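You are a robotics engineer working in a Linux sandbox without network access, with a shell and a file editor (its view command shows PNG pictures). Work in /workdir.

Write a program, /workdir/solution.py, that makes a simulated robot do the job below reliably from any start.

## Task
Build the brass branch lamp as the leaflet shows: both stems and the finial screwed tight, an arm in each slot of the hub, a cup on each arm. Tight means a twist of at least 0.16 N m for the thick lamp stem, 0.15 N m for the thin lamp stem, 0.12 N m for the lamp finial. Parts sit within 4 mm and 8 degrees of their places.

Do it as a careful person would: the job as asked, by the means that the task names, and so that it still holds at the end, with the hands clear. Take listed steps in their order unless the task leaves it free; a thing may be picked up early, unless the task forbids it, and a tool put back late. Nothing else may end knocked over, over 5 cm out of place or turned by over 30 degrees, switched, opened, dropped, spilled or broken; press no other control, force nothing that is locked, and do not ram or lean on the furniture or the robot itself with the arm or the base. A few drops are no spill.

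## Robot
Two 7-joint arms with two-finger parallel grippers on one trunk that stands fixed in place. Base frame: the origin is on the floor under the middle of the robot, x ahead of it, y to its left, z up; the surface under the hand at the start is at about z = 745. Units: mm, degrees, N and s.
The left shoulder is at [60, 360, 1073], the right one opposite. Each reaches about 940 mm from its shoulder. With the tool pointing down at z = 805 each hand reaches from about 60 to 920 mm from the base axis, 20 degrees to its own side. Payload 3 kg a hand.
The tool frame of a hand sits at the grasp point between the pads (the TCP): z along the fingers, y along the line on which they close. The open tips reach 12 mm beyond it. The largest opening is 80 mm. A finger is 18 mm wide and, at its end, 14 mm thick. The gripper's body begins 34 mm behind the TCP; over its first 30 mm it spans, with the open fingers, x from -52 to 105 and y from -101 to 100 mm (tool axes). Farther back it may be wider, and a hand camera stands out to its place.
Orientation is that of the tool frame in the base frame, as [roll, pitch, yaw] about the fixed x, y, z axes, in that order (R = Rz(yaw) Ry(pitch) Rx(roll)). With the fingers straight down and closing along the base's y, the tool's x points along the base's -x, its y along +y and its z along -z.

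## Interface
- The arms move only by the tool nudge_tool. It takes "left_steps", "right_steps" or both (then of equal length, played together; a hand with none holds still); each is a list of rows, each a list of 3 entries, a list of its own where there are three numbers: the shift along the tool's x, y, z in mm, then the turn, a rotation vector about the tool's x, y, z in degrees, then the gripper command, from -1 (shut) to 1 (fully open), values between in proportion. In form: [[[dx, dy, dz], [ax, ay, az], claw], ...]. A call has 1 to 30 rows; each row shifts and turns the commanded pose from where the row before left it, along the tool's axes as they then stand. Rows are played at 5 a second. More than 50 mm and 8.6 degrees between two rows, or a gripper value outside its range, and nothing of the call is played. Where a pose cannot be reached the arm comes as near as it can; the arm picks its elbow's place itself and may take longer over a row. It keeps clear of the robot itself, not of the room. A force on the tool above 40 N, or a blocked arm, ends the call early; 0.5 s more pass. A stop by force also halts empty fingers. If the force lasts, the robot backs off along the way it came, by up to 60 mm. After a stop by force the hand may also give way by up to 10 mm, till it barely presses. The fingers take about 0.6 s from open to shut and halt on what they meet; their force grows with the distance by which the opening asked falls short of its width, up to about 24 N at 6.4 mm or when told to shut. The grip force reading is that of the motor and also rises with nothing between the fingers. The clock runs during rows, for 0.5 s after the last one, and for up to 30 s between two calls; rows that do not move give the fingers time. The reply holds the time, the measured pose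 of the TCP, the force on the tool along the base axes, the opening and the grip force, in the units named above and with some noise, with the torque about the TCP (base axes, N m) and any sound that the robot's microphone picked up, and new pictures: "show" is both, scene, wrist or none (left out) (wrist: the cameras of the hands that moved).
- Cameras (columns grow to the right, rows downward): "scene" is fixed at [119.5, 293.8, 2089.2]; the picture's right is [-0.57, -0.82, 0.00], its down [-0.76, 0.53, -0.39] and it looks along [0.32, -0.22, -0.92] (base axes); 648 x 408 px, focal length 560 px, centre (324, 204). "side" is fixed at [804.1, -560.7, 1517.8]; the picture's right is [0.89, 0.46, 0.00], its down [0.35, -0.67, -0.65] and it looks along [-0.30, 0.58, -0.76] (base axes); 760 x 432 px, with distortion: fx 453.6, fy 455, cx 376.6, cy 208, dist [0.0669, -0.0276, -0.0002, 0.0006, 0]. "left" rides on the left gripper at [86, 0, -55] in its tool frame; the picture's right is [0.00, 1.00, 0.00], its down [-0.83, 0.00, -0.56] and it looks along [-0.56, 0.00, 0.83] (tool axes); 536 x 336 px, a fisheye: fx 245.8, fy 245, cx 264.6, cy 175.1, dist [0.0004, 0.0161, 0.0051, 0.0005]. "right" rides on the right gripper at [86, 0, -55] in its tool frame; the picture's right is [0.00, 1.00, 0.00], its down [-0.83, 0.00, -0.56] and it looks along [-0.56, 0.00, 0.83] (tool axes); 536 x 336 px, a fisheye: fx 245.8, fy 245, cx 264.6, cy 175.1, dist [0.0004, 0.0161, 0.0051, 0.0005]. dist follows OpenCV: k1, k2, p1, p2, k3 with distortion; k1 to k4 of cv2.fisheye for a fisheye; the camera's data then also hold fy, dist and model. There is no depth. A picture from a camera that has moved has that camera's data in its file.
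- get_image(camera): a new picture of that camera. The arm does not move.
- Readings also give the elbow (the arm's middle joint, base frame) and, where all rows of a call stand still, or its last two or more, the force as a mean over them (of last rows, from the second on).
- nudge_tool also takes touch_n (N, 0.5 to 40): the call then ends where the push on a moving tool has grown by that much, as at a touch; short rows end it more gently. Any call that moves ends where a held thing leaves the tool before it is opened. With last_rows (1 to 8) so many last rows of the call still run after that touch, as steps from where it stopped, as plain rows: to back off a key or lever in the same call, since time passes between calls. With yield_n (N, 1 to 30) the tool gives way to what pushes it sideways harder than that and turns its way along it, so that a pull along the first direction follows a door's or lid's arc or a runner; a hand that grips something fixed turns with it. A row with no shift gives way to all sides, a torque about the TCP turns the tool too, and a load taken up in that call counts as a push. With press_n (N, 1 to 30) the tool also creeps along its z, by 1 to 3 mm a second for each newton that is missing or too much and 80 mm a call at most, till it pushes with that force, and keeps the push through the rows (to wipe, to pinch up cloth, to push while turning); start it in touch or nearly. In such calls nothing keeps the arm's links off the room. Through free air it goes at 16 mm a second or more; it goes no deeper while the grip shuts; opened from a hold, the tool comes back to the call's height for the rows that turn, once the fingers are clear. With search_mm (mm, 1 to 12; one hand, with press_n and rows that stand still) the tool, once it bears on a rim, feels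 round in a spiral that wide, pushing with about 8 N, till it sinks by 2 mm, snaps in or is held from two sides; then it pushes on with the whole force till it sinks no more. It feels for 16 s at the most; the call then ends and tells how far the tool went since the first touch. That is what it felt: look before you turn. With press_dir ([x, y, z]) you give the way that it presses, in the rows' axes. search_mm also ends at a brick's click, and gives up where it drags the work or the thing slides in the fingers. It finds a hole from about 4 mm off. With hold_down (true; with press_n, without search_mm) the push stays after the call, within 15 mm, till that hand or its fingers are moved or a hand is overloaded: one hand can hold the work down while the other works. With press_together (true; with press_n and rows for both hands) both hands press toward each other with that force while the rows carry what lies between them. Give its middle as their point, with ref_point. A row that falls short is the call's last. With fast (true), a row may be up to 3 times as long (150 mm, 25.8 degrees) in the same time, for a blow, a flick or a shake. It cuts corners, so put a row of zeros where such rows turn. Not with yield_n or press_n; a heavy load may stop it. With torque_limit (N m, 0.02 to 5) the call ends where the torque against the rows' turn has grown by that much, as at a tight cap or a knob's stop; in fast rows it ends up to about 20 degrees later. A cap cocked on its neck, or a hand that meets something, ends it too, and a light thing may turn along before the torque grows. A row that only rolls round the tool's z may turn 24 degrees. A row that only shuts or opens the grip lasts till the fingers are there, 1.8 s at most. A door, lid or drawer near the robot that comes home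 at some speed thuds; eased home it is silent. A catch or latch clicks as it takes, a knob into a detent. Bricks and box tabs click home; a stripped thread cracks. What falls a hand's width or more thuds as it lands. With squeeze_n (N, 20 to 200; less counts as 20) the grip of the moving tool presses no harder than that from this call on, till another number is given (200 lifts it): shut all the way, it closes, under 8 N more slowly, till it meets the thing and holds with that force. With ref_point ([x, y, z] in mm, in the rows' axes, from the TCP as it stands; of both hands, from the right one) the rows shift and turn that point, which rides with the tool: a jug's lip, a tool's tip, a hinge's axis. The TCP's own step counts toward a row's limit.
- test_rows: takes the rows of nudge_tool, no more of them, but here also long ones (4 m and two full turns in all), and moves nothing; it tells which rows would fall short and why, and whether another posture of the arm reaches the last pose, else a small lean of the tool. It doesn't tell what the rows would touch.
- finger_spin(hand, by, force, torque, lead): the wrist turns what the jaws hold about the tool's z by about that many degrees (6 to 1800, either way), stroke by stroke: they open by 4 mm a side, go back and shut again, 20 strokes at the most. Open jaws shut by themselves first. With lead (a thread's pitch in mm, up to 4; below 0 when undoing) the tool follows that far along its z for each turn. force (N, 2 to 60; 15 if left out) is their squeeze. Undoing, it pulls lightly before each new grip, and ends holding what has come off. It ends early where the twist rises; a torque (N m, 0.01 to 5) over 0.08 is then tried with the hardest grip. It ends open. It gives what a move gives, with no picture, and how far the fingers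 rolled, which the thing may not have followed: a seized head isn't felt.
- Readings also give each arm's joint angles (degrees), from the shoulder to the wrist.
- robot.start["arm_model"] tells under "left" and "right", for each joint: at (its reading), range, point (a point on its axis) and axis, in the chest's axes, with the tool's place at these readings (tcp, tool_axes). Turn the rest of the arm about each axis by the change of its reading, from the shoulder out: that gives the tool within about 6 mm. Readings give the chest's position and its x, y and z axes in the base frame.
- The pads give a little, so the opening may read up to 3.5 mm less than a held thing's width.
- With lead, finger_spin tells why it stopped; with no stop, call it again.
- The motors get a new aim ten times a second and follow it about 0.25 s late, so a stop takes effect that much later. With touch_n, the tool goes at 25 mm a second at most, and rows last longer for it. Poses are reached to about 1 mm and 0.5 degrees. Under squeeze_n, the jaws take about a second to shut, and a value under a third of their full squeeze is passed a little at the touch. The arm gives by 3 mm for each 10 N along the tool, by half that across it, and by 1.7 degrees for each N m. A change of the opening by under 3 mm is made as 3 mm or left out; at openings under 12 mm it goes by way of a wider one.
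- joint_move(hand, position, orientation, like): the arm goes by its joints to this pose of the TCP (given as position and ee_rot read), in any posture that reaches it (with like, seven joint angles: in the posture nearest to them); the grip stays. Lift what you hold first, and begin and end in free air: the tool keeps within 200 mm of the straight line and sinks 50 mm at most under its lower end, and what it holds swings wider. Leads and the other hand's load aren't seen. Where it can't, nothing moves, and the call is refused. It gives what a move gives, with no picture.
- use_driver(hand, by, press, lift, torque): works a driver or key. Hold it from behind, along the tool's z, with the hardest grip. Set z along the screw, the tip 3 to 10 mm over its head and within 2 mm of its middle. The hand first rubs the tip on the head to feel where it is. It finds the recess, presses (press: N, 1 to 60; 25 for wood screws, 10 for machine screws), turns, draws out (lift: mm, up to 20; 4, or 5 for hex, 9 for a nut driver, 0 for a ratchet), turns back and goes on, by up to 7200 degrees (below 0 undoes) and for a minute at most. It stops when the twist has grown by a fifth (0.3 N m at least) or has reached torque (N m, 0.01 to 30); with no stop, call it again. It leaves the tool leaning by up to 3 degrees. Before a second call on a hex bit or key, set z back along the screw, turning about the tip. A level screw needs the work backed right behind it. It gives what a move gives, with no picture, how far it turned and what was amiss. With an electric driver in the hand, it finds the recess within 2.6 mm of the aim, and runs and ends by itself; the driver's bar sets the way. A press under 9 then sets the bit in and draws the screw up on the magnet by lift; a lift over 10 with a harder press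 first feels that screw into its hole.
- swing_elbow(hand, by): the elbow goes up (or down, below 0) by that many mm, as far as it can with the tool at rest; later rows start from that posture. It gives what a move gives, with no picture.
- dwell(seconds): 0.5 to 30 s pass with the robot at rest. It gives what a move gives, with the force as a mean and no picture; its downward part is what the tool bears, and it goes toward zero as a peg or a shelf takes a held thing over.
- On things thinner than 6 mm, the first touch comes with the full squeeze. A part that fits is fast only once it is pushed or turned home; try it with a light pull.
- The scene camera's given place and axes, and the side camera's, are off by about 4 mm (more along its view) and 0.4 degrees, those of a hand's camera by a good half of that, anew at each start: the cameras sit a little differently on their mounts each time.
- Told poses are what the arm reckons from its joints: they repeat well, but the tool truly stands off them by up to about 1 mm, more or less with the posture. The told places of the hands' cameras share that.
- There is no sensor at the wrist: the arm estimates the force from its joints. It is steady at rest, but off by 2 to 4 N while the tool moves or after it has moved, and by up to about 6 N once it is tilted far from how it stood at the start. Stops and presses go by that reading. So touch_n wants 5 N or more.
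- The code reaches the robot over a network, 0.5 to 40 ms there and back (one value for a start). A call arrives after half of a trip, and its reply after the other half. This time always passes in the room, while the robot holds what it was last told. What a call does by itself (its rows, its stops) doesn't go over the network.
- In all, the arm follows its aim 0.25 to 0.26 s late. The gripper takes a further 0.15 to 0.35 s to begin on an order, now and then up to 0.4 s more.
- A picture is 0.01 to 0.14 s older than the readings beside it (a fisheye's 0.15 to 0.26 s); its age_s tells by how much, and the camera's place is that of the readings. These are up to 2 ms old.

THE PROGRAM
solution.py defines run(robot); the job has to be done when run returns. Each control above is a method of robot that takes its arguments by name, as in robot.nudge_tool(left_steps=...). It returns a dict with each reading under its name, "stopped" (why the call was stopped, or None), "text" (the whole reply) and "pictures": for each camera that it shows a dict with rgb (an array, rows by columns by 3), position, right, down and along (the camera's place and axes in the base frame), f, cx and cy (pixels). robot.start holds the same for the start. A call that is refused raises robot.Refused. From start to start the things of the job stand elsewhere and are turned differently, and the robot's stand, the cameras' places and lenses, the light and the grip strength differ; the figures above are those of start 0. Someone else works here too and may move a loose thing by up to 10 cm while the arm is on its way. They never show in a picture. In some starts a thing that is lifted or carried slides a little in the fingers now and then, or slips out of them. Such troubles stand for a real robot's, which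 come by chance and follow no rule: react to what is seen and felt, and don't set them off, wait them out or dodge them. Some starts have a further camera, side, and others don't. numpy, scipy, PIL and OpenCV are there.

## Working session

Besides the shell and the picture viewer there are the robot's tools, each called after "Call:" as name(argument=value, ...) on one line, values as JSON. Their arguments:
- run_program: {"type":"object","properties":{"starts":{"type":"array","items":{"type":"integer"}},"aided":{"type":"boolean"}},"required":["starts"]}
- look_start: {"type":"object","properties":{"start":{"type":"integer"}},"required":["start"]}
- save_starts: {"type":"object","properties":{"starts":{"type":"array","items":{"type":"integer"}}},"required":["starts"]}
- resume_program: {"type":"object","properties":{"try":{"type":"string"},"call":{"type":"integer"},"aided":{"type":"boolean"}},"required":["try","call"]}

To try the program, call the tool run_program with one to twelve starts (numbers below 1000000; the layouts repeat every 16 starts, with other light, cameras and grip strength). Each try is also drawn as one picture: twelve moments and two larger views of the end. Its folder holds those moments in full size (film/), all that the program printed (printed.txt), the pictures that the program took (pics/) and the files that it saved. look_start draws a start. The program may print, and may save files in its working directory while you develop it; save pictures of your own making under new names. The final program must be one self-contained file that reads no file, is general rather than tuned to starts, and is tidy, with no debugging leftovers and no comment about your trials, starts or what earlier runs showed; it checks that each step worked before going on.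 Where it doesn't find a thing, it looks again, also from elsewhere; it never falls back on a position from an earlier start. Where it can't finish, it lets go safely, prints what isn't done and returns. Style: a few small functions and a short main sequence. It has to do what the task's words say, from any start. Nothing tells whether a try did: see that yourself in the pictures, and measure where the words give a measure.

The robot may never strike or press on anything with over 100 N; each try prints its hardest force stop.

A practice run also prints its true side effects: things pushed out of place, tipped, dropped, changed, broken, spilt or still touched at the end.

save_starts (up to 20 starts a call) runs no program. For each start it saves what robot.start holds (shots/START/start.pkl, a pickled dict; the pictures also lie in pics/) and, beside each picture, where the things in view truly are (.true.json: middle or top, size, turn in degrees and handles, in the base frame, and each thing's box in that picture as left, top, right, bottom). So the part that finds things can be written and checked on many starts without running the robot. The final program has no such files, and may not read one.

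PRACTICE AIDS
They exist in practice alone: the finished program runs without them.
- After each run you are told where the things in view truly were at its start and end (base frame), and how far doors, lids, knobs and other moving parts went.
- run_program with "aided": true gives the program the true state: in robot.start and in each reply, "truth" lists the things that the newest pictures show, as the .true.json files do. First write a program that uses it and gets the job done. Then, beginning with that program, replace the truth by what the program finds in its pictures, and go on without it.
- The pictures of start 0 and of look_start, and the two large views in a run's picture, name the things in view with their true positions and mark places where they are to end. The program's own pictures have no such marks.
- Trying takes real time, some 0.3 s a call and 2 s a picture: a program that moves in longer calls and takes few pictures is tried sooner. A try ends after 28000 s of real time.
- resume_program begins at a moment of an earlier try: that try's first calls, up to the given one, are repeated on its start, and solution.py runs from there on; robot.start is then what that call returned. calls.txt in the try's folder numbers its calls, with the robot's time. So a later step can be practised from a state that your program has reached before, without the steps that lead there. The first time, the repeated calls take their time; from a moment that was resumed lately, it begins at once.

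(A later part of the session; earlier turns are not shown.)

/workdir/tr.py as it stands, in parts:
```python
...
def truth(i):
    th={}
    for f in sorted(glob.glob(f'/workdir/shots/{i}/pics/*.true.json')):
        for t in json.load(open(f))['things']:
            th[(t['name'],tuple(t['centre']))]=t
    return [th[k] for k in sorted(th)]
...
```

```bash
cd /workdir && cat src/e_kin.py src/f_body.py dev.py dev_hand.py t1.py
```

```text
# ---------------------------------------------------------------- arms

class Chain:
    """The kinematics of one arm."""

    def __init__(self, start, name):
        model = start["arm_model"][name]
        chest = pose(np.transpose(start["chest axes"]), start["chest position"])
        axes = np.array(model["axis"]) @ chest[:3, :3].T
        self.axes = axes / norm(axes)[:, None]
        self.points = apply(chest, model["point"])
        self.cross = np.cross(np.eye(3), self.axes[:, None])
        self.at = np.array(model["at"])
        self.low, self.high = np.transpose(model["range"])
        axes = Rotation.from_matrix(np.transpose(model["tool_axes"])).as_matrix()
        self.tool = chest @ pose(axes, model["tcp"])

    def forward(self, joints):
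        """The tool's poses, and the points and axes of the joints, for rows of joint angles."""
        angle = np.radians(joints - self.at)[..., None, None]
        turns = np.eye(3) + np.sin(angle) * self.cross + (1 - np.cos(angle)) * (self.cross @ self.cross)
        moves = pose(turns, self.points - (turns @ self.points[..., None])[..., 0])
        for i in range(1, 7):
            moves[:, i] = moves[:, i - 1] @ moves[:, i]
        points = apply(moves, self.points[:, None])[:, :, 0]
        return moves[:, 6] @ self.tool, points, (moves[..., :3, :3] @ self.axes[..., None])[..., 0]

    def solve(self, goals, seeds, rounds=20, margin=10):
        """Joint angles near the seeds for the tool's poses, and whether they reach these."""
        joints = np.array(np.broadcast_to(seeds, (len(goals), 7)), float)
        for i in range(rounds):
            tool, points, axes = self.forward(joints)
            error = np.hstack([(goals - tool)[:, :3, 3] / 300,
                               np.radians(rotation_vector(goals @ inverse(tool)))])
            slope = np.concatenate([np.cross(axes, tool[:, None, :3, 3] - points) / 300, axes], 2)
            across = np.swapaxes(slope, 1, 2)
            pull = -np.radians(joints) * [0, 0, 0.4, 0, 0, 0, 0] * (i < rounds - 5)
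            wanted = error[..., None] - across @ pull[..., None]
            step = pull + (slope @ np.linalg.solve(across @ slope + 2e-3 * np.eye(6), wanted))[..., 0]
            joints += np.degrees(step) / np.maximum(1, np.abs(step).max(1, keepdims=True) / 0.6)
            joints[:, :6] = np.clip(joints[:, :6], self.low[:6] + margin, self.high[:6] - margin)
        middle = (self.low[6] + self.high[6]) / 2
        joints[:, 6] = middle + (joints[:, 6] - middle + 180) % 360 - 180
        return joints, (norm(error) < 0.003) & (np.abs(joints[:, 6] - middle) < self.high[6] - middle - margin)


# ---------------------------------------------------------------- the room that a hand takes

BODY = np.array([[(-30, 30), (-102, 102), (-150, -34)],     # palm
                 [(-52, 0), (-18, 18), (-85, -45)],         # plug
                 [(65, 105), (-22, 22), (-78, -34)],        # camera
                 [(0, 85), (-12, 12), (-105, -60)],         # its bracket
                 [(-45, 45), (-45, 45), (-262, -90)]])      # wrist
FINGER = np.array([[(-9, 9), (0, 15), (-7, 12)], [(-10, 10), (6, 27), (-34, -7)]])
BODY_SKIN, FINGER_SKIN = skin([box(*b) for b in BODY], 11), skin([box(*b) for b in FINGER], 3.5)
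PLAY = 8   # how far each finger opens beyond what it is to take


def finger_points(width, points=FINGER_SKIN):
    one = points + width / 2 * Y
    return np.vstack([one, one * [1, -1, 1]])


def hand_room(tools, widths, balls, play=PLAY):
    """How near a hand at each of these poses comes to the balls, with its fingers shut to a width or opened."""
    local = inverse(tools)[:, :3].astype(np.float32) @ np.c_[balls[:, :3], np.ones(len(balls))].T.astype(np.float32)
    x, y, z = local[:, 0], np.abs(local[:, 1]), local[:, 2]
    beside = y - np.float32(np.reshape(widths, (-1, 1)) / 2)
    beside -= np.clip(beside - 10, 0, play)
    room = np.full(x.shape, 99 + balls[:, 3], np.float32)
    for boxes, offsets in ((BODY, (x, y, z)), (FINGER, (x, beside, z))):
        for limits in boxes.tolist():
            outside = [np.maximum(low - along, along - high) for along, (low, high) in zip(offsets, limits)]
            np.minimum(room, np.maximum(np.maximum(*outside[:2]), outside[2]), out=room)
    return (room - np.float32(balls[:, 3])).min(1, initial=99)


def as_balls(points, radius=0):
    return np.c_[points, np.full(len(points), radius)]
import glob,json,pickle,sys,os
def source(last='z'):
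    return ''.join(open(f).read() for f in sorted(glob.glob('/workdir/src/*.py')) if os.path.basename(f)[0]<=last)
exec(compile(source(os.environ.get('LAST','z')),'<src>','exec'))
from tr import truth
from mont import mont
np.set_printoptions(precision=2,suppress=True,linewidth=170)
class Cam:
    def __init__(s,e=None): s.camera_error=np.eye(4) if e is None else changed(np.array(e))
def loadview(f,cam,w=80):
    d=json.load(open(f+'.json')); d['rgb']=cv2.imread(f+'.png')[:,:,::-1].copy()
    T=pose(np.transpose([d[k] for k in ("right","down","along")]),d["position"])@inverse(MOUNT)
    v=View(d,cam,np.vstack([as_balls(apply(T,finger_points(w)),3),as_balls(apply(T,BODY_SKIN),8)])); v.name=f
    return v
def draw(v,items,s=3,roi=None,reach=3):
    im=cv2.resize((255*(np.clip(v.layers[...,2::-1],0,255)/255)**.7*(0.6+0.4*v.open[...,None])).astype('uint8'),None,fx=s,fy=s,interpolation=cv2.INTER_CUBIC)
    for sh,T in items:
        if not measure(v,sh,T,reach)[0].size: continue
        px,n,e,w=measure.last
        for p,nn,ee,ww in zip(px,n,e,w):
            cv2.circle(im,tuple(np.rint((p+.5)*s-.5).astype(int)),1 if s>2 else 0,(255,255,0) if ww>0 and abs(ee)<1.3 else (0,0,255),-1)
    if roi is not None:
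        c=np.rint(v.project(np.array(roi[0],float))*s).astype(int); h=roi[1]
        im=np.pad(im,((1000,1000),(1000,1000),(0,0)))[c[1]+1000-h:c[1]+1000+h,c[0]+1000-h:c[0]+1000+h]
    return im
def dataset(s):
    cams={'left':Cam(),'right':Cam()}
    vs={n:[loadview(f[:-4],cams[n]) for f in sorted(glob.glob(f'runs/010_start{s}/pics/0*_{n}.png'))[1:9]] for n in cams}
    b=[float(x) for x in open(f'runs/010_start{s}/printed.txt').readline().split()[-2:]]
    return cams,vs,np.array(b)
def tmatch(s,k,c):
    k=k.split()[0]
    ts=[t for t in truth(s%16) if k in t['name'].replace('lamp ','').split()]
    if not ts: return None
    return min(ts,key=lambda t:norm(np.array(t['centre'])-c))

np.set_printoptions(precision=1,suppress=True,linewidth=170)
warnings.simplefilter('ignore')
LOG=open('log.txt','w')
def log(*a): print(*a,file=LOG,flush=True)
class Hand:
    def __init__(s,robot,name):
        s.r=robot; s.n=name
        import pickle
        st=robot.start if 'arm_model' in robot.start else pickle.loads(MODEL)
        s.chain=Chain(st,name); s.read(robot.start); s.aim=s.pose; s.g=s.w/40-1 if robot.start[name+'_grasp_force']<5 else -1
    def read(s,r):
        s.last=r; s.pose=pose(Rotation.from_euler('xyz',r[s.n+'_ee_rot'],degrees=True).as_matrix(),r[s.n+'_position']); s.q=np.array(r[s.n+'_joint angles']); s.w=r[s.n+'_grip_width']
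    def say(s,tag=''):
        l=s.last; log(tag,s.n[0],'t',l['t'],s.pose[:3,3],l[s.n+'_ee_rot'],'F',l[s.n+'_force'],l[s.n+'_wrist_torque'],'w',s.w,l[s.n+'_grasp_force'],'q',s.q.round(),l.get('heard',''),(l['stopped'] or '')[:90])
    def play(s,path,wait=0,tag='',**k):
        rows=[]
        for T in path:
            d=inverse(s.aim)@T; rows.append([d[:3,3].tolist(),rotation_vector(d).tolist(),s.g]); s.aim=T
        rows+=[[[0,0,0],[0,0,0],s.g]]*wait
        k.setdefault('show','none')
        for i in range(0,len(rows),30):
            s.read(s.r.nudge_tool(**{s.n+'_steps':rows[i:i+30]},**k))
            if s.last['stopped']: s.aim=s.pose; break
        if 'press_n' in k: s.aim=s.pose
        g=gap(s.pose,s.aim)
        s.say(tag+(' SHORT %.0f %.0f'%g if g[0]>2 or g[1]>2 else ''))
        if g[0]>10: s.aim=s.pose
    def go(s,T,step=45,angle=8,**k): s.play(line(s.aim,T,step,angle),**k)
    def up(s,d,**k): s.go(shift(z=d)@s.aim,**k)
    def ik(s,T):
        q,ok=s.chain.solve(T[None],s.q)
        if not ok[0]: q,ok=s.chain.solve(T[None],s.chain.at)
        if not ok[0]: log('NO IK',T[:3,3],q)
        return q[0]
    def travel(s,T,fast=False,**k):
        q=s.ik(T); k3=3 if fast else 1
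        fine=s.chain.forward(np.linspace(s.q,q,30))[0]; d,a=gap(fine[:-1],fine[1:]); n=int(np.ceil(max(d.max()/44,a.max()/7.6)*29/k3))
        path=s.chain.forward(np.linspace(s.q,q,n+1)[1:])[0]; path[-1]=T
        s.play(path,tag='travel%d'%n,**(dict(fast=True) if fast else {}),**k); log('    planned',q.round())
    def grip(s,w,**k): s.g=w/40-1; s.play([],wait=1,tag='grip',**k)
    def twist(s,deg,lead=0,**k):
        n=int(np.ceil(abs(deg)/22)); f=np.arange(1,n+1)/n
        s.play(s.aim@turn(Z,deg*f)@shift(z=lead*deg*f/360),tag='twist',**k)
    def pic(s,cam=None): return s.r.get_image(camera=cam or s.n)
def tru(r,names=('foot','stem','hub','dish','finial')):
    log('   T',[(t['name'].replace('lamp ','').replace('slotted ','')[:5],[int(x) for x in t['centre']],int(t['yaw']),t['tilt']) for t in r.get('truth',[]) if any(n in t['name'] for n in names) and (t['centre'][2]>770)])
def down(x,y,z,yaw=0): return shift(x,y,z)@turn(Z,yaw)@DOWN
from dev import *
res={}
for s in map(int,sys.argv[1:]):
    cams,vs,b=dataset(s); allv=vs['left']+vs['right']; over=vs['left'][:4]+vs['right'][:4]
    t=time.time(); br=Brass(over,b); t1=time.time()
    parts=landmarks(br); t2=time.time()
    for sub in ():
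        for c in cams.values(): c.camera_error=np.eye(4)
        print('      ',calibrate([vs[n][i] for n in vs for i in sub],parts)[:2].ravel())
    for c in cams.values(): c.camera_error=np.eye(4)
    t2=time.time();ch=calibrate(allv,parts); t3=time.time(); print('%3d %2d'%(s,len(parts)),ch[:2].ravel())
    b=find_board(over); print(b,find_board([loadview(f'runs/010_start{s}/pics/000_{n}',Cam()) for n in cams])); search.log.clear(); br=Brass(over,b)
    parts=[(k.name,T) for k in KIT for T in search(br,over,k,KIT[k],(BOARD,BOARD-4,773) if k is ARM else (BOARD,),shift(*b,BOARD)@IN_RACK if k is ARM else np.zeros((0,4,4)))]; print('  times %.1f %.1f %.1f'%(t1-t,t3-t2,time.time()-t3),len(parts))
    for sh,T,f,top in search.log:
        c=apply(T,sh.middle); tt=tmatch(s,sh.name,c)
        if tt is None or top>5 and max(f)<.5: continue
        d=c-tt['centre']; tilt=np.degrees(np.arccos(T[2,2]))
        if len(sys.argv)<3 or norm(d)>2.5 or max(f)<.7 or abs(tilt-tt['tilt'])>5: print('   ',sh.name,c.round(),d,(np.degrees(np.arctan2(T[1,0],T[0,0]))-tt['yaw']+36)%72-36 if sh is HUB else '','tilt %.0f'%tilt,tt['tilt'],f,'%.2f'%top)
    res[s]=(ch[:2],parts)
pickle.dump(res,open('v/res.pkl','wb'))
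```

View /workdir/start0/pics/000_side.png

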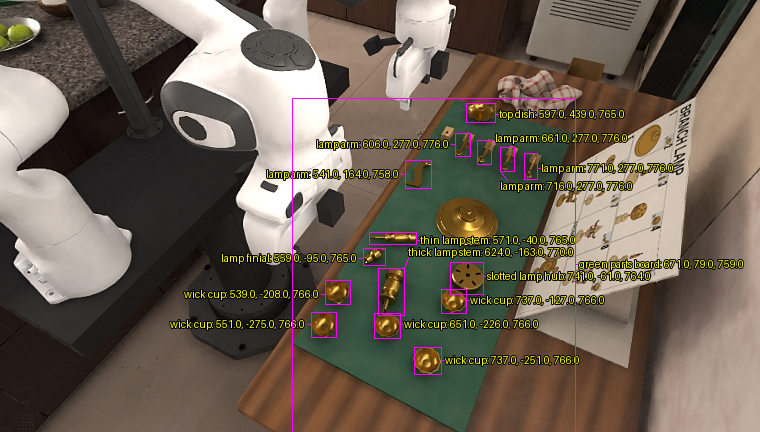

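```bash
cd /workdir && cat tr.py; python3 -c "
from tr import truth
for s in range(16):
    print('---',s)
    for t in truth(s):
        if any(k in t['name'] for k in ('foot','stem','hub','dish','finial','arm','cup')):
            print(t['name'].replace('lamp ','')[:9],[int(x) for x in t['centre']],int(t['yaw']),t['tilt'],end=' | ')
    print()
"; ls runs; ls runs/014_start11; cat runs/014_start11/calls.txt | head -20
```

```text
import json,glob,pickle
def truth(i):
    th={}
    for f in sorted(glob.glob(f'/workdir/shots/{i}/pics/*.true.json')):
        for t in json.load(open(f))['things']:
            th[(t['name'],tuple(t['centre']))]=t
    return [th[k] for k in sorted(th)]
if __name__=='__main__':
  for i in range(16):
    s=pickle.load(open(f'shots/{i}/start.pkl','rb'))
    print('---',i,s['left_position'],s['left_ee_rot'],s['right_position'],s['chest position'],s['chest axes'][0])
    for t in truth(i):
        print('  ',t['name'][:14].ljust(14),[int(x) for x in t['centre']],[int(x) for x in t['size']],int(t['yaw']),t['tilt'],[int(x) for x in t['foot_top_z']],{k:v for k,v in t.items() if k not in('name','centre','size','yaw','tilt','foot_top_z','box')} or '')
--- 0
arm [541, 164, 758] 100 90 | arm [606, 277, 776] -90 2 | arm [661, 277, 776] -90 2 | arm [716, 277, 776] -90 2 | arm [771, 277, 776] -90 2 | finial [559, -95, 765] 66 92 | slotted h [741, -61, 764] -90 0 | thick ste [624, -163, 770] 11 90 | thin stem [571, -40, 765] -154 90 | top dish [597, 439, 765] -173 0 | wick cup [539, -208, 766] 165 0 | wick cup [551, -275, 766] -159 0 | wick cup [651, -226, 766] 109 0 | wick cup [737, -251, 766] -107 0 | wick cup [737, -127, 766] 16 0 | 
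--- 1
arm [520, 75, 756] 17 88 | arm [545, 289, 767] 162 14 | arm [548, 217, 758] -156 90 | arm [716, 277, 776] -90 2 | arm [790, 281, 758] -119 90 | finial [603, -79, 765] 67 92 | foot [691, 79, 773] -90 0 | slotted h [765, -100, 764] -170 0 | thick ste [612, -179, 770] 131 90 | thin stem [675, -120, 765] -57 90 | top dish [562, 411, 765] 157 0 | wick cup [516, -134, 766] -103 0 | wick cup [529, -271, 766] -35 0 | wick cup [536, -44, 766] 116 0 | wick cup [621, -284, 766] -29 0 | wick cup [744, -269, 766] 166 0 | 
--- 2
arm [524, 382, 755] -123 90 | arm [543, 177, 758] -135 90 | arm [586, 261, 758] -147 90 | arm [661, 327, 776] -90 2 | arm [716, 327, 776] -90 2 | finial [622, -6, 765] -130 92 | slotted h [524, -46, 764] -16 0 | thick ste [533, -212, 770] 53 89 | thin stem [663, -46, 765] 154 90 | top dish [599, 495, 765] -148 0 | wick cup [514, -148, 766] -5 0 | wick cup [666, -225, 766] -86 0 | wick cup [739, -238, 766] 48 0 | wick cup [746, -144, 766] 47 0 | wick cup [761, -1, 766] 45 0 | 
--- 3
arm [418, 435, 755] -92 90 | arm [463, 205, 758] 155 90 | arm [561, 277, 776] -90 2 | arm [616, 277, 776] -90 2 | arm [674, 412, 758] -87 90 | finial [669, -110, 765] 6 92 | foot [591, 79, 773] -90 0 | slotted h [641, -61, 764] -90 0 | thick ste [595, -127, 770] -64 90 | thin stem [453, -47, 765] 157 90 | top dish [480, 420, 765] -7 0 | wick cup [414, -257, 766] -44 0 | wick cup [429, -170, 766] -45 0 | wick cup [528, -194, 766] -13 0 | wick cup [629, -263, 766] 26 0 | wick cup [662, -170, 766] -21 0 | 
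--- 4
arm [417, 283, 758] 120 90 | arm [462, 246, 758] -95 90 | arm [486, 149, 758] -150 90 | arm [486, 315, 778] 176 90 | arm [634, 333, 774] -40 2 | finial [429, -47, 765] -178 92 | slotted h [597, -61, 764] 156 0 | thick ste [614, -272, 770] -52 90 | thin stem [531, -111, 800] -90 0 | top dish [522, 389, 765] 82 0 | wick cup [426, -167, 766] -157 0 | wick cup [501, -271, 766] -90 0 | wick cup [542, -149, 766] 69 0 | wick cup [553, -232, 766] -76 0 | wick cup [661, -164, 766] 123 0 | 
--- 5
arm [428, 395, 755] -134 90 | arm [468, 168, 758] -114 90 | arm [506, 277, 776] -90 2 | arm [561, 277, 776] -90 2 | arm [671, 277, 776] -90 2 | finial [481, -105, 765] -9 92 | foot [591, 79, 773] -90 0 | slotted h [600, -84, 764] -139 0 | thick ste [510, -165, 770] 64 90 | thin stem [463, -35, 765] 142 90 | top dish [541, 409, 765] -90 0 | wick cup [420, -146, 766] 34 0 | wick cup [433, -257, 766] -170 0 | wick cup [504, -216, 766] -180 0 | wick cup [625, -272, 766] 94 0 | wick cup [628, -164, 766] 180 0 | 
--- 6
arm [458, 125, 754] -1 90 | arm [474, 53, 758] -85 90 | arm [666, 227, 776] -90 2 | arm [695, 320, 758] -4 90 | arm [721, 227, 776] -90 2 | finial [525, -177, 765] 56 92 | foot [641, 29, 773] -90 0 | slotted h [651, -122, 764] 92 0 | thick ste [555, -292, 770] 100 90 | thin stem [676, -336, 765] 110 90 | top dish [510, 380, 765] -16 0 | wick cup [462, -206, 766] 14 0 | wick cup [472, -297, 766] -138 0 | wick cup [591, -241, 766] -90 0 | wick cup [631, -321, 766] -90 0 | wick cup [703, -220, 766] 149 0 | 
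--- 7
arm [514, 225, 755] 36 85 | arm [528, 177, 758] -99 90 | arm [606, 277, 776] -90 2 | arm [798, 431, 758] -140 87 | arm [814, 264, 758] 117 90 | finial [609, -101, 765] 141 92 | foot [691, 79, 773] -90 0 | slotted h [707, -79, 764] 45 0 | thick ste [637, -234, 770] 91 90 | thin stem [605, -42, 765] 45 90 | top dish [578, 436, 765] 50 0 | wick cup [535, -194, 766] 92 0 | wick cup [564, -288, 766] 163 0 | wick cup [641, -191, 766] -90 0 | wick cup [689, -289, 766] -6 0 | wick cup [729, -166, 766] -25 0 | 
--- 8
arm [465, 149, 756] 46 83 | arm [487, 117, 757] 44 78 | arm [517, 7, 758] 171 90 | arm [721, 227, 776] -90 2 | arm [739, 364, 758] -91 90 | finial [580, -225, 765] 82 92 | foot [641, 29, 773] -90 0 | slotted h [705, -218, 764] -171 0 | thick ste [521, -101, 798] -90 0 | thin stem [673, -346, 765] 0 90 | top dish [539, 379, 765] -36 0 | wick cup [462, -162, 766] -106 0 | wick cup [471, -231, 766] -87 0 | wick cup [504, -332, 766] 49 0 | wick cup [554, -148, 766] -20 0 | wick cup [631, -321, 766] -90 0 | 
--- 9
arm [532, 168, 758] 127 90 | arm [606, 177, 776] -90 2 | arm [661, 177, 776] -90 2 | arm [716, 177, 776] -90 2 | arm [771, 177, 776] -90 2 | finial [757, -300, 765] -148 92 | slotted h [741, -142, 764] -31 0 | thick ste [571, -151, 798] -90 0 | thin stem [603, -391, 765] 171 90 | top dish [627, 337, 765] -179 0 | wick cup [549, -309, 766] 79 0 | wick cup [618, -142, 766] 170 0 | wick cup [622, -287, 766] -107 0 | wick cup [721, -291, 766] -90 0 | wick cup [762, -351, 766] -88 0 | 
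--- 10
arm [451, 227, 776] -90 2 | arm [460, 110, 758] 170 90 | arm [524, 290, 758] -46 90 | arm [616, 227, 776] -90 2 | arm [702, 301, 758] -96 90 | finial [638, -222, 765] 176 92 | foot [591, 29, 773] -90 0 | slotted h [603, -135, 764] -81 0 | thick ste [453, -202, 770] -70 90 | thin stem [605, -274, 765] 6 90 | top dish [506, 379, 765] 86 0 | wick cup [415, -299, 766] 100 0 | wick cup [501, -321, 766] -90 0 | wick cup [518, -99, 766] 179 0 | wick cup [541, -241, 766] -90 0 | wick cup [670, -284, 766] -155 0 | 
--- 11
arm [513, 274, 756] 84 70 | arm [518, 143, 756] -4 91 | arm [540, 214, 767] -133 14 | arm [716, 227, 776] -90 2 | arm [771, 227, 776] -90 2 | finial [612, -92, 765] 39 92 | foot [691, 29, 773] -90 0 | slotted h [718, -152, 764] -67 0 | thick ste [571, -101, 798] -90 0 | thin stem [631, -161, 800] -90 0 | top dish [596, 366, 765] -111 0 | wick cup [523, -169, 766] 80 0 | wick cup [567, -323, 766] 65 0 | wick cup [654, -304, 766] -161 0 | wick cup [752, -315, 766] 125 0 | wick cup [762, -234, 766] -127 0 | 
--- 12
arm [424, 320, 757] -25 94 | arm [459, 142, 758] -123 90 | arm [561, 327, 776] -90 2 | arm [616, 327, 776] -90 2 | arm [690, 358, 767] -125 14 | finial [444, -73, 765] 37 92 | slotted h [592, -41, 764] 166 0 | thick ste [475, 0, 770] 66 90 | thin stem [674, -64, 765] 12 90 | top dish [524, 452, 765] -154 0 | wick cup [417, -212, 766] -157 0 | wick cup [499, -233, 766] 134 0 | wick cup [540, -160, 766] 67 0 | wick cup [630, -153, 766] -54 0 | wick cup [667, -230, 766] 128 0 | 
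--- 13
arm [476, 140, 758] -51 99 | arm [489, 466, 758] -56 90 | arm [536, 207, 758] 162 90 | arm [565, 324, 758] 67 90 | arm [693, 386, 758] -65 90 | finial [634, -213, 765] -167 92 | foot [641, 129, 773] -90 0 | slotted h [625, -1, 764] -25 0 | thick ste [497, 7, 770] 160 90 | thin stem [546, -56, 765] 61 90 | top dish [557, 472, 765] 73 0 | wick cup [465, -127, 766] -1 0 | wick cup [546, -195, 766] -109 0 | wick cup [591, -141, 766] -90 0 | wick cup [692, -226, 766] -98 0 | wick cup [703, -96, 766] -131 0 | 
--- 14
arm [417, 132, 757] -57 105 | arm [420, 213, 767] 97 14 | arm [518, 279, 758] 9 90 | arm [616, 277, 776] -90 2 | arm [671, 277, 776] -90 2 | finial [664, -270, 765] 172 92 | foot [591, 79, 773] -90 0 | slotted h [663, -46, 764] -65 0 | thick ste [516, -38, 770] -121 90 | thin stem [593, -110, 765] 38 90 | top dish [527, 398, 765] -27 0 | wick cup [440, -201, 766] -179 0 | wick cup [475, -290, 766] 127 0 | wick cup [574, -178, 766] 53 0 | wick cup [581, -271, 766] -90 0 | wick cup [659, -179, 766] 45 0 | 
--- 15
arm [468, 116, 756] -27 95 | arm [479, 161, 758] 134 90 | arm [556, 227, 776] -90 2 | arm [611, 227, 776] -90 2 | arm [688, 289, 758] 107 90 | finial [472, -276, 765] 104 92 | foot [641, 29, 773] -90 0 | slotted h [585, -103, 764] 3 0 | thick ste [518, -178, 770] 127 90 | thin stem [628, -245, 765] 130 90 | top dish [591, 359, 765] -90 0 | wick cup [470, -339, 766] 165 0 | wick cup [597, -183, 766] -97 0 | wick cup [687, -323, 766] 55 0 | wick cup [696, -239, 766] -109 0 | wick cup [710, -164, 766] -8 0 | 
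002_start11
003_start0
004_start14
005_start14
006_start11
007_start11
008_start11
009_start11
010_start1
010_start11
010_start12
010_start13
010_start14
010_start15
010_start2
010_start4
010_start6
010_start7
010_start8
010_start9
011_start11
012_start11
013_start11
014_start11
015_start11
calls.txt
film
film.png
log.txt
pics
printed.txt
solution.py
1 3.8 s nudge_tool
2 5.9 s nudge_tool
3 7.0 s nudge_tool
4 8.3 s nudge_tool
5 10.4 s nudge_tool
6 11.4 s nudge_tool
7 13.8 s nudge_tool
8 15.9 s nudge_tool
9 19.3 s nudge_tool
10 20.7 s nudge_tool
11 23.8 s nudge_tool
12 25.4 s nudge_tool
13 28.7 s nudge_tool
14 28.7 s get_image
15 29.9 s nudge_tool
16 33.2 s nudge_tool
17 34.1 s nudge_tool
18 37.4 s nudge_tool
19 37.5 s get_image
20 38.9 s nudge_tool
```

```bash
cd /workdir && cat exp.py; echo ------; tail -60 runs/014_start11/solution.py | cut -c1-220; echo -----; cat runs/014_start11/log.txt | cut -c1-230 | head -70
```

```text
def run(robot):
    L=Hand(robot,'left'); R=Hand(robot,'right')
    ax=(691,28.2)
    R.grip(32); R.twist(-200); R.grip(0)
    for i in range(10):
        R.twist(15,wait=2); tru(L.pic())
    R.grip(40); R.up(60); R.travel(down(560,-250,1020,0),fast=True)
    G=lambda a,r=4: shift(*ax,863)@turn(Z,a)@shift(r)@DOWN@turn(Y,70)
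    L.up(60); L.travel(shift(z=60)@G(100,90),fast=True); L.go(G(100,90)); L.go(G(100),step=20); L.grip(0)
    for a in (97,94,90,80,70,80,90):
        L.go(G(a),wait=2,angle=3); tru(L.pic('scene'))
    L.grip(80); L.go(G(100,90))
------
            d=inverse(s.aim)@T; rows.append([d[:3,3].tolist(),rotation_vector(d).tolist(),s.g]); s.aim=T
        rows+=[[[0,0,0],[0,0,0],s.g]]*wait
        k.setdefault('show','none')
        for i in range(0,len(rows),30):
            s.read(s.r.nudge_tool(**{s.n+'_steps':rows[i:i+30]},**k))
            if s.last['stopped']: s.aim=s.pose; break
        if 'press_n' in k: s.aim=s.pose
        g=gap(s.pose,s.aim)
        s.say(tag+(' SHORT %.0f %.0f'%g if g[0]>2 or g[1]>2 else ''))
        if g[0]>10: s.aim=s.pose
    def go(s,T,step=45,angle=8,**k): s.play(line(s.aim,T,step,angle),**k)
    def up(s,d,**k): s.go(shift(z=d)@s.aim,**k)
    def ik(s,T):
        q,ok=s.chain.solve(T[None],s.q)
        if not ok[0]: q,ok=s.chain.solve(T[None],s.chain.at)
        if not ok[0]: log('NO IK',T[:3,3],q)
        return q[0]
    def travel(s,T,fast=False,**k):
        q=s.ik(T); k3=3 if fast else 1
        fine=s.chain.forward(np.linspace(s.q,q,30))[0]; d,a=gap(fine[:-1],fine[1:]); n=int(np.ceil(max(d.max()/44,a.max()/7.6)*29/k3))
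        path=s.chain.forward(np.linspace(s.q,q,n+1)[1:])[0]; path[-1]=T
        s.play(path,tag='travel%d'%n,**(dict(fast=True) if fast else {}),**k); log('    planned',q.round())
    def grip(s,w,**k): s.g=w/40-1; s.play([],wait=1,tag='grip',**k)
    def twist(s,deg,lead=0,**k):
        n=int(np.ceil(abs(deg)/22)); f=np.arange(1,n+1)/n
        s.play(s.aim@turn(Z,deg*f)@shift(z=lead*deg*f/360),tag='twist',**k)
    def pic(s,cam=None): return s.r.get_image(camera=cam or s.n)
def tru(r,names=('foot','stem','hub','dish','finial')):
    log('   T',[(t['name'].replace('lamp ','').replace('slotted ','')[:5],[int(x) for x in t['centre']],int(t['yaw']),t['tilt']) for t in r.get('truth',[]) if any(n in t['name'] for n in names) and (t['centre'][2]>770)])
def down(x,y,z,yaw=0): return shift(x,y,z)@turn(Z,yaw)@DOWN
def stroke(R,L,w,deg=290,fast=False):
    R.grip(w); R.twist(-190-R.q[6]); R.grip(0); R.twist(deg,lead=1.5); tru(L.pic())
def run(robot):
    L=Hand(robot,'left'); R=Hand(robot,'right')
    ax=(691,28.6)
    L.travel(shift(691,260,930)@turn(Z,-90)@DOWN@turn(Y,-45)@shift(-86,0,55))
    R.travel(down(571,-101,900,30)); R.grip(50); R.go(down(571,-101,813,30),step=25); R.grip(0); R.up(60)
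    R.travel(down(*ax,873,215),fast=True); R.go(down(*ax,840,215),step=4,touch_n=5)
    R.twist(290,lead=1.5)
    for i in range(3):
        R.grip(42)
        f=np.arange(1,6)/5
        R.play(R.aim@turn(Z,-290*np.arange(1,13)/12),fast=True,tag='fastback') if i==0 else R.twist(-290)
        R.grip(0); R.twist(290,lead=1.5); tru(L.pic())
    R.grip(50); R.up(70); R.g=1; R.travel(down(718,-152,900,180),fast=True); R.go(down(718,-152,768,180),step=25); R.grip(0); R.up(150)
    R.travel(down(*ax,905,180),wait=1); L.pic(); R.pic()
    R.go(down(*ax,860,180),step=4,touch_n=5); tru(L.pic())
    R.grip(80); R.up(70); tru(L.pic()); R.pic()
    R.g=0; R.travel(down(631,-161,920,180)); R.go(down(631,-161,821,180),step=25); R.grip(0); R.up(150)
    R.travel(down(*ax,960,215),wait=1); L.pic(); R.pic()
    R.go(down(*ax,935,215),step=2,touch_n=5); tru(L.pic())
    R.twist(290,lead=1.5); tru(L.pic())
    for i in range(3): stroke(R,L,32)
    stroke(R,L,32)
    R.grip(40); R.up(60); R.travel(down(560,-250,1020,0),fast=True)
    G=lambda a,r=4: shift(*ax,863)@turn(Z,a)@shift(r)@DOWN@turn(Y,70)
    L.up(60); L.travel(shift(z=60)@G(100,90)); L.go(G(100,90)); L.go(G(100),step=20,touch_n=8); L.grip(0); tru(L.pic('side' if 'side' in robot.start['pictures'] else 'scene'))
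    for a in (97,94,90,80,70,80,90,100):
        L.go(G(a),wait=2,angle=3); tru(L.pic('scene'))
    L.grip(80); L.go(G(100,90))
-----
travel15 l t 3.8 [690.7 160.6 951.5] [180.0, 45.0, 90.1] F [2.7, 1.9, -0.1] [-0.12, 0.15, -0.27] w 80.0 0.2 q [ -15.   29.   26.  106.   44.   50. -112.]  
    planned [   7.   27.    2.  105.   56.   56. -117.]
travel8 r t 5.9 [ 570.8 -100.8  900.3] [180.0, -0.3, -149.7] F [-1.4, 0.5, 0.9] [-0.35, -0.5, -0.06] w 80.0 0.0 q [ 14.  18.  14. 122.  -7.  41.   1.]  
    planned [ 26.  18.   1. 122.  -0.  40.  -3.]
grip r t 7.0 [ 570.7 -100.9  900.3] [179.9, 0.2, -149.8] F [-0.7, 1.0, -0.3] [-0.49, -0.29, 0.02] w 50.0 0.0 q [ 13.  18.  14. 122.  -6.  40.   1.]  
 r t 8.3 [ 571.1 -100.6  812.1] [179.9, 0.1, -149.8] F [-1.2, 0.9, 1.4] [-0.51, -0.32, 0.03] w 50.0 0.1 q [ 15.  29.  11. 122. -10.  30.   4.]  
grip r t 10.4 [ 571.  -100.6  812.2] [-180.0, 0.2, -149.8] F [-1.3, 1.5, 1.3] [-0.49, -0.38, 0.01] w 33.4 37.6 q [ 15.  29.  11. 122. -10.  30.   4.]  
 r t 11.4 [ 570.6 -101.7  872.2] [179.9, 0.1, -149.8] F [-1.2, 1.5, -3.5] [-0.28, -0.2, -0.17] w 33.4 37.2 q [ 14.  21.  13. 123.  -8.  37.   2.]  
travel9 r t 13.8 [691.5  28.3 873. ] [179.9, 0.2, 34.9] F [-1.2, 1.7, -3.0] [-0.46, -0.3, 0.03] w 33.4 37.4 q [   4.   56.   40.   74.  -37.   63. -166.]  
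    planned [  34.   47.   -3.   77.    2.   56. -185.]
 r t 15.9 [691.1  29.3 849.1] [179.9, 0.1, 34.8] F [-1.1, 1.3, -1.7] [-0.27, -0.22, 0.07] w 33.4 36.8 q [   5.   58.   39.   74.  -38.   61. -166.]  stopped in row 8 (right hand): the force on the tool changed by as much as was as
twist r t 19.3 [691.1  29.1 847.9] [179.9, -0.1, 105.3] F [-4.0, 3.1, -3.7] [-0.26, -0.17, 0.03] w 33.4 37.3 q [ 39.  50. -10.  76.  10.  54. 101.]  
grip r t 20.7 [690.6  28.5 847.9] [179.9, -0.1, 105.0] F [-0.3, 1.5, -0.5] [-0.42, -0.19, 0.09] w 42.4 0.1 q [ 39.  50. -10.  77.  10.  54. 102.]  
fastback r t 23.8 [690.9  28.2 848.2] [179.9, 0.0, 35.4] F [0.2, 1.2, 1.5] [-0.48, -0.15, -0.04] w 42.4 0.0 q [   6.   57.   38.   75.  -37.   60. -166.]  
grip r t 25.4 [690.7  28.6 848.1] [-180.0, 0.0, 35.3] F [-0.6, 1.1, 1.3] [-0.5, -0.15, -0.07] w 33.5 36.7 q [   6.   57.   38.   75.  -37.   60. -166.]  
twist r t 28.7 [691.3  28.4 846.9] [180.0, 0.2, 105.2] F [-2.7, 1.6, 1.9] [-0.24, -0.21, 0.12] w 33.5 36.7 q [ 39.  50. -10.  76.   9.  54. 102.]  
   T [('thick', [691, 29, 832], -126, 0), ('thin ', [631, -161, 800], -90, 0), ('foot', [691, 29, 773], -90, 0)]
grip r t 29.9 [691.3  28.2 845.8] [-180.0, 0.2, 105.1] F [-1.6, 0.9, -0.3] [-0.36, -0.05, 0.18] w 42.5 0.1 q [ 39.  50. -10.  76.   9.  54. 102.]  
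twist r t 33.2 [690.6  28.4 846.5] [179.8, -0.2, 35.6] F [-1.0, 2.0, -0.2] [-0.26, -0.17, 0.06] w 42.5 0.1 q [   5.   58.   38.   75.  -38.   60. -166.]  
grip r t 34.1 [690.6  28.3 846.4] [179.9, -0.2, 35.1] F [-1.0, 1.4, -0.3] [-0.32, -0.28, 0.07] w 33.5 37.3 q [   5.   57.   38.   75.  -37.   60. -166.]  
twist r t 37.4 [691.5  27.7 845.2] [179.9, 0.0, 105.1] F [1.1, -0.6, 0.4] [-0.23, -0.29, 0.16] w 33.5 36.8 q [ 40.  50. -11.  76.  10.  54. 101.]  
   T [('thick', [691, 28, 831], -56, 0), ('thin ', [631, -161, 800], -90, 0), ('foot', [691, 28, 773], -90, 0)]
grip r t 38.9 [690.8  28.5 845.2] [179.9, 0.0, 105.2] F [-0.2, 0.8, 0.4] [-0.11, -0.21, 0.07] w 41.5 0.1 q [ 40.  50. -11.  76.  10.  54. 101.]  
twist r t 42.2 [690.9  28.5 845.1] [-179.9, -0.1, 35.7] F [-1.4, 1.5, 0.1] [-0.32, -0.28, 0.1] w 41.5 0.0 q [   5.   58.   39.   75.  -38.   60. -166.]  
grip r t 43.8 [691.1  28.3 844.9] [-179.9, -0.1, 35.1] F [-2.0, 1.4, -0.9] [-0.38, -0.24, 0.1] w 33.5 37.0 q [   5.   58.   39.   75.  -38.   60. -166.]  
twist SHORT 2 1 r t 47.9 [691.   27.9 842.3] [180.0, 0.0, 105.4] F [-1.2, -2.4, 0.0] [-0.43, -0.11, 0.04] w 33.4 37.2 q [ 39.  51. -10.  76.  10.  54. 101.]  
   T [('thick', [691, 28, 830], 37, 0), ('thin ', [631, -161, 800], -90, 0), ('foot', [691, 28, 773], -147, 0)]
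grip r t 49.8 [690.8  27.7 843.3] [-180.0, 0.0, 105.3] F [-0.9, 1.8, 0.4] [-0.35, -0.27, 0.19] w 50.4 0.2 q [ 39.  51. -10.  76.  10.  54. 101.]  
 r t 50.8 [690.   28.3 913.5] [-180.0, 0.1, 105.3] F [-0.3, 1.4, 0.4] [-0.21, -0.11, -0.1] w 50.4 0.2 q [ 40.  45. -11.  76.   9.  60. 102.]  
travel12 r t 53.7 [ 718.7 -152.3  898.8] [180.0, -0.2, 0.8] F [-1.0, 1.7, 1.0] [-0.57, -0.21, 0.0] w 80.0 0.2 q [  -9.   40.   32.   92.  -25.   54. -149.]  
    planned [  20.   36.   -3.   93.    2.   51. -164.]
 r t 55.4 [ 719.3 -153.   767.3] [180.0, -0.1, 0.3] F [-0.9, 1.5, 0.2] [-0.24, -0.15, 0.21] w 80.0 0.0 q [  -5.   54.   26.   90.  -31.   44. -146.]  
grip r t 57.1 [ 719.1 -152.7  766.8] [180.0, -0.1, 0.3] F [0.4, 1.3, 0.3] [-0.4, -0.18, 0.17] w 59.6 37.2 q [  -5.   54.   26.   90.  -31.   44. -146.]  
 SHORT 2 0 r t 58.6 [ 719.  -153.6  916.5] [180.0, 0.0, 0.2] F [-0.9, 1.2, -4.4] [-0.29, -0.05, 0.06] w 59.6 36.9 q [  -9.   39.   33.   92.  -24.   56. -149.]  
travel6 r t 60.6 [690.5  28.2 904.7] [180.0, -0.2, 0.3] F [-1.5, 0.9, -4.4] [-0.24, -0.14, 0.17] w 59.6 37.4 q [   9.   50.   32.   76.  -27.   62. -136.]  
    planned [  30.   45.    2.   76.   -2.   59. -147.]
 r t 63.2 [691.6  27.9 873.6] [180.0, -0.1, 0.3] F [0.2, 0.5, -4.8] [-0.26, -0.29, 0.06] w 59.6 36.8 q [  10.   52.   31.   76.  -28.   60. -135.]  stopped in row 10 (right hand): the force on the tool changed by as much as was as
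   T [('hub', [690, 28, 871], -67, 0), ('thick', [691, 28, 830], 37, 0), ('thin ', [631, -161, 800], -90, 0), ('foot', [691, 28, 773], -147, 0)]
grip r t 64.3 [691.   27.  873.9] [180.0, -0.1, 0.3] F [-0.6, 0.2, 0.3] [-0.18, -0.19, -0.01] w 79.6 0.0 q [  10.   52.   31.   76.  -28.   60. -135.]  
 r t 65.3 [691.   26.8 943.5] [-180.0, -0.1, 0.2] F [-0.5, 1.3, -0.1] [-0.32, -0.21, 0.12] w 79.6 0.1 q [   9.   47.   33.   74.  -26.   66. -136.]  
   T [('hub', [691, 28, 856], -67, 0), ('thick', [691, 28, 830], 37, 0), ('thin ', [631, -161, 800], -90, 0), ('foot', [691, 28, 773], -147, 0)]
travel6 r t 67.3 [ 630.6 -161.3  919.5] [-179.7, 0.0, 0.1] F [-0.1, 1.4, -0.4] [-0.25, -0.18, -0.13] w 39.6 0.1 q [ -15.   25.   36.  114.  -20.   47. -148.]  
    planned [  17.   20.    2.  115.   -1.   45. -160.]
 r t 68.6 [ 630.7 -160.9  820.8] [-179.8, 0.1, 0.2] F [-2.1, 1.2, 0.8] [-0.23, -0.2, 0.21] w 39.6 0.1 q [ -10.   36.   30.  114.  -28.   38. -143.]  
grip r t 69.7 [ 630.8 -161.4  820.7] [-179.9, 0.1, 0.2] F [-1.6, 1.0, 1.0] [-0.28, -0.23, 0.2] w 21.3 36.3 q [ -10.   36.   30.  114.  -28.   38. -143.]  
 r t 71.2 [ 630.6 -161.6  970.6] [-179.8, 0.2, 0.1] F [-1.1, 1.5, -2.1] [-0.43, -0.18, -0.01] w 21.3 37.1 q [ -18.   20.   39.  113.  -16.   53. -151.]  
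travel7 r t 73.5 [690.4  28.1 959.7] [180.0, -0.1, 34.8] F [-0.3, 0.8, -4.1] [-0.31, -0.25, 0.13] w 21.3 37.2 q [   6.   48.   39.   73.  -30.   69. -169.]  
    planned [  30.   41.    2.   74.   -2.   65. -183.]
 r t 76.4 [690.8  28.  940.1] [180.0, -0.1, 34.8] F [-1.1, 1.4, -1.7] [-0.44, -0.3, 0.21] w 21.3 36.4 q [   6.   49.   38.   74.  -30.   67. -169.]  stopped in row 12 (right hand): the force on the tool changed by as much as was a
   T [('hub', [691, 28, 856], -67, 0), ('thick', [691, 28, 830], 37, 0), ('thin ', [691, 28, 920], -55, 0), ('foot', [691, 28, 773], -147, 0)]
twist r t 79.8 [690.9  27.9 938.9] [179.9, 0.1, 105.9] F [-1.0, 1.1, -0.2] [-0.21, -0.11, 0.09] w 21.3 37.0 q [ 39.  43. -10.  75.   7.  63. 102.]  
   T [('hub', [691, 28, 856], -67, 0), ('thick', [691, 28, 830], 37, 0), ('thin ', [691, 28, 919], 16, 0), ('foot', [691, 28, 773], -147, 0)]
grip r t 81.0 [690.9  27.8 938.9] [179.9, 0.1, 105.3] F [-0.8, 0.7, 0.0] [-0.27, -0.08, -0.02] w 32.3 0.0 q [ 39.  43. -10.  75.   8.  63. 103.]  
twist r t 84.3 [690.4  28.1 939. ] [179.9, 0.0, 38.1] F [-0.6, 1.7, -0.3] [-0.34, -0.27, -0.03] w 32.3 0.0 q [   6.   49.   38.   74.  -31.   67. -172.]  
grip r t 85.4 [690.5  27.7 938.7] [179.9, 0.0, 38.0] F [-0.7, 1.8, -0.3] [-0.35, -0.13, -0.1] w 21.3 37.0 q [   6.   49.   38.   74.  -31.   67. -172.]  
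twist r t 88.8 [690.8  27.7 937.8] [179.9, -0.1, 107.7] F [1.6, -0.9, -0.7] [-0.12, -0.26, -0.01] w 21.3 36.7 q [ 38.  43. -10.  75.   8.  62. 100.]  
   T [('hub', [691, 28, 856], -67, 0), ('thick', [691, 28, 830], 37, 0), ('thin ', [691, 28, 917], 85, 0), ('foot', [691, 28, 773], -147, 0)]
grip r t 89.8 [690.3  28.2 937.4] [179.9, -0.1, 107.7] F [-0.8, 1.1, -0.8] [-0.17, -0.22, -0.03] w 32.3 0.0 q [ 38.  43. -10.  75.   8.  62. 100.]  
twist r t 93.1 [690.4  28.7 937.2] [179.9, 0.0, 38.2] F [-0.7, 0.3, 0.5] [-0.29, -0.2, 0.19] w 32.3 0.1 q [   6.   49.   38.   74.  -31.   67. -172.]  
grip r t 94.2 [690.6  27.9 936.9] [179.9, 0.0, 38.1] F [-0.1, 0.1, 0.7] [-0.36, -0.18, 0.26] w 21.3 36.8 q [   6.   49.   38.   74.  -31.   67. -172.]  
twist r t 97.6 [690.8  27.9 936. ] [179.9, -0.2, 108.0] F [-1.6, 1.3, 0.5] [-0.28, -0.08, 0.04] w 21.3 37.0 q [ 39.  43. -10.  75.   8.  62. 100.]  
   T [('hub', [691, 28, 856], -67, 0), ('thick', [691, 28, 830], 37, 0), ('thin ', [691, 28, 916], 155, 0), ('foot', [691, 28, 773], -147, 0)]
grip r t 98.5 [690.8  27.9 936. ] [179.9, -0.2, 108.0] F [-1.4, 1.1, 0.3] [-0.29, -0.09, 0.06] w 32.3 0.1 q [ 38.  43. -10.  75.   8.  62. 100.]  
twist r t 101.8 [690.3  28.7 936.4] [179.9, 0.0, 38.3] F [-0.6, 0.6, -0.8] [-0.29, -0.26, 0.03] w 32.3 0.0 q [   6.   49.   38.   74.  -31.   67. -172.]  
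grip r t 103.4 [690.7  27.9 936.2] [-179.6, 0.0, 37.7] F [-0.2, 0.5, 0.1] [-0.3, -0.29, -0.12] w 21.3 36.9 q [   6.   49.   38.   74.  -30.   67. -172.]  
twist r t 106.7 [690.8  27.8 935.1] [-180.0, -0.1, 107.7] F [-1.3, 1.6, 1.5] [-0.33, -0.28, -0.04] w 21.3 37.2 q [ 39.  43. -10.  75.   8.  62. 100.]  
   T [('hub', [691, 28, 856], -67, 0), ('thick', [691, 28, 830], 37, 0), ('thin ', [691, 28, 915], -135, 0), ('foot', [691, 28, 773], -147, 0)]
grip r t 107.8 [690.8  27.7 935. ] [-180.0, -0.1, 107.7] F [-1.6, 1.5, 0.9] [-0.32, -0.29, 0.0] w 32.3 0.0 q [ 39.  43. -10.  75.   8.  62. 100.]  
twist r t 111.2 [691.   28.4 934.4] [-179.8, -0.1, 38.2] F [-1.7, 0.8, 0.8] [-0.19, -0.36, 0.04] w 32.3 0.0 q [   6.   50.   38.   74.  -31.   66. -172.]  
grip r t 112.3 [690.7  28.  934.6] [-179.8, -0.1, 37.7] F [-0.1, 0.2, 0.6] [-0.38, -0.37, -0.03] w 21.3 37.1 q [   6.   49.   38.   74.  -30.   66. -172.]  
```

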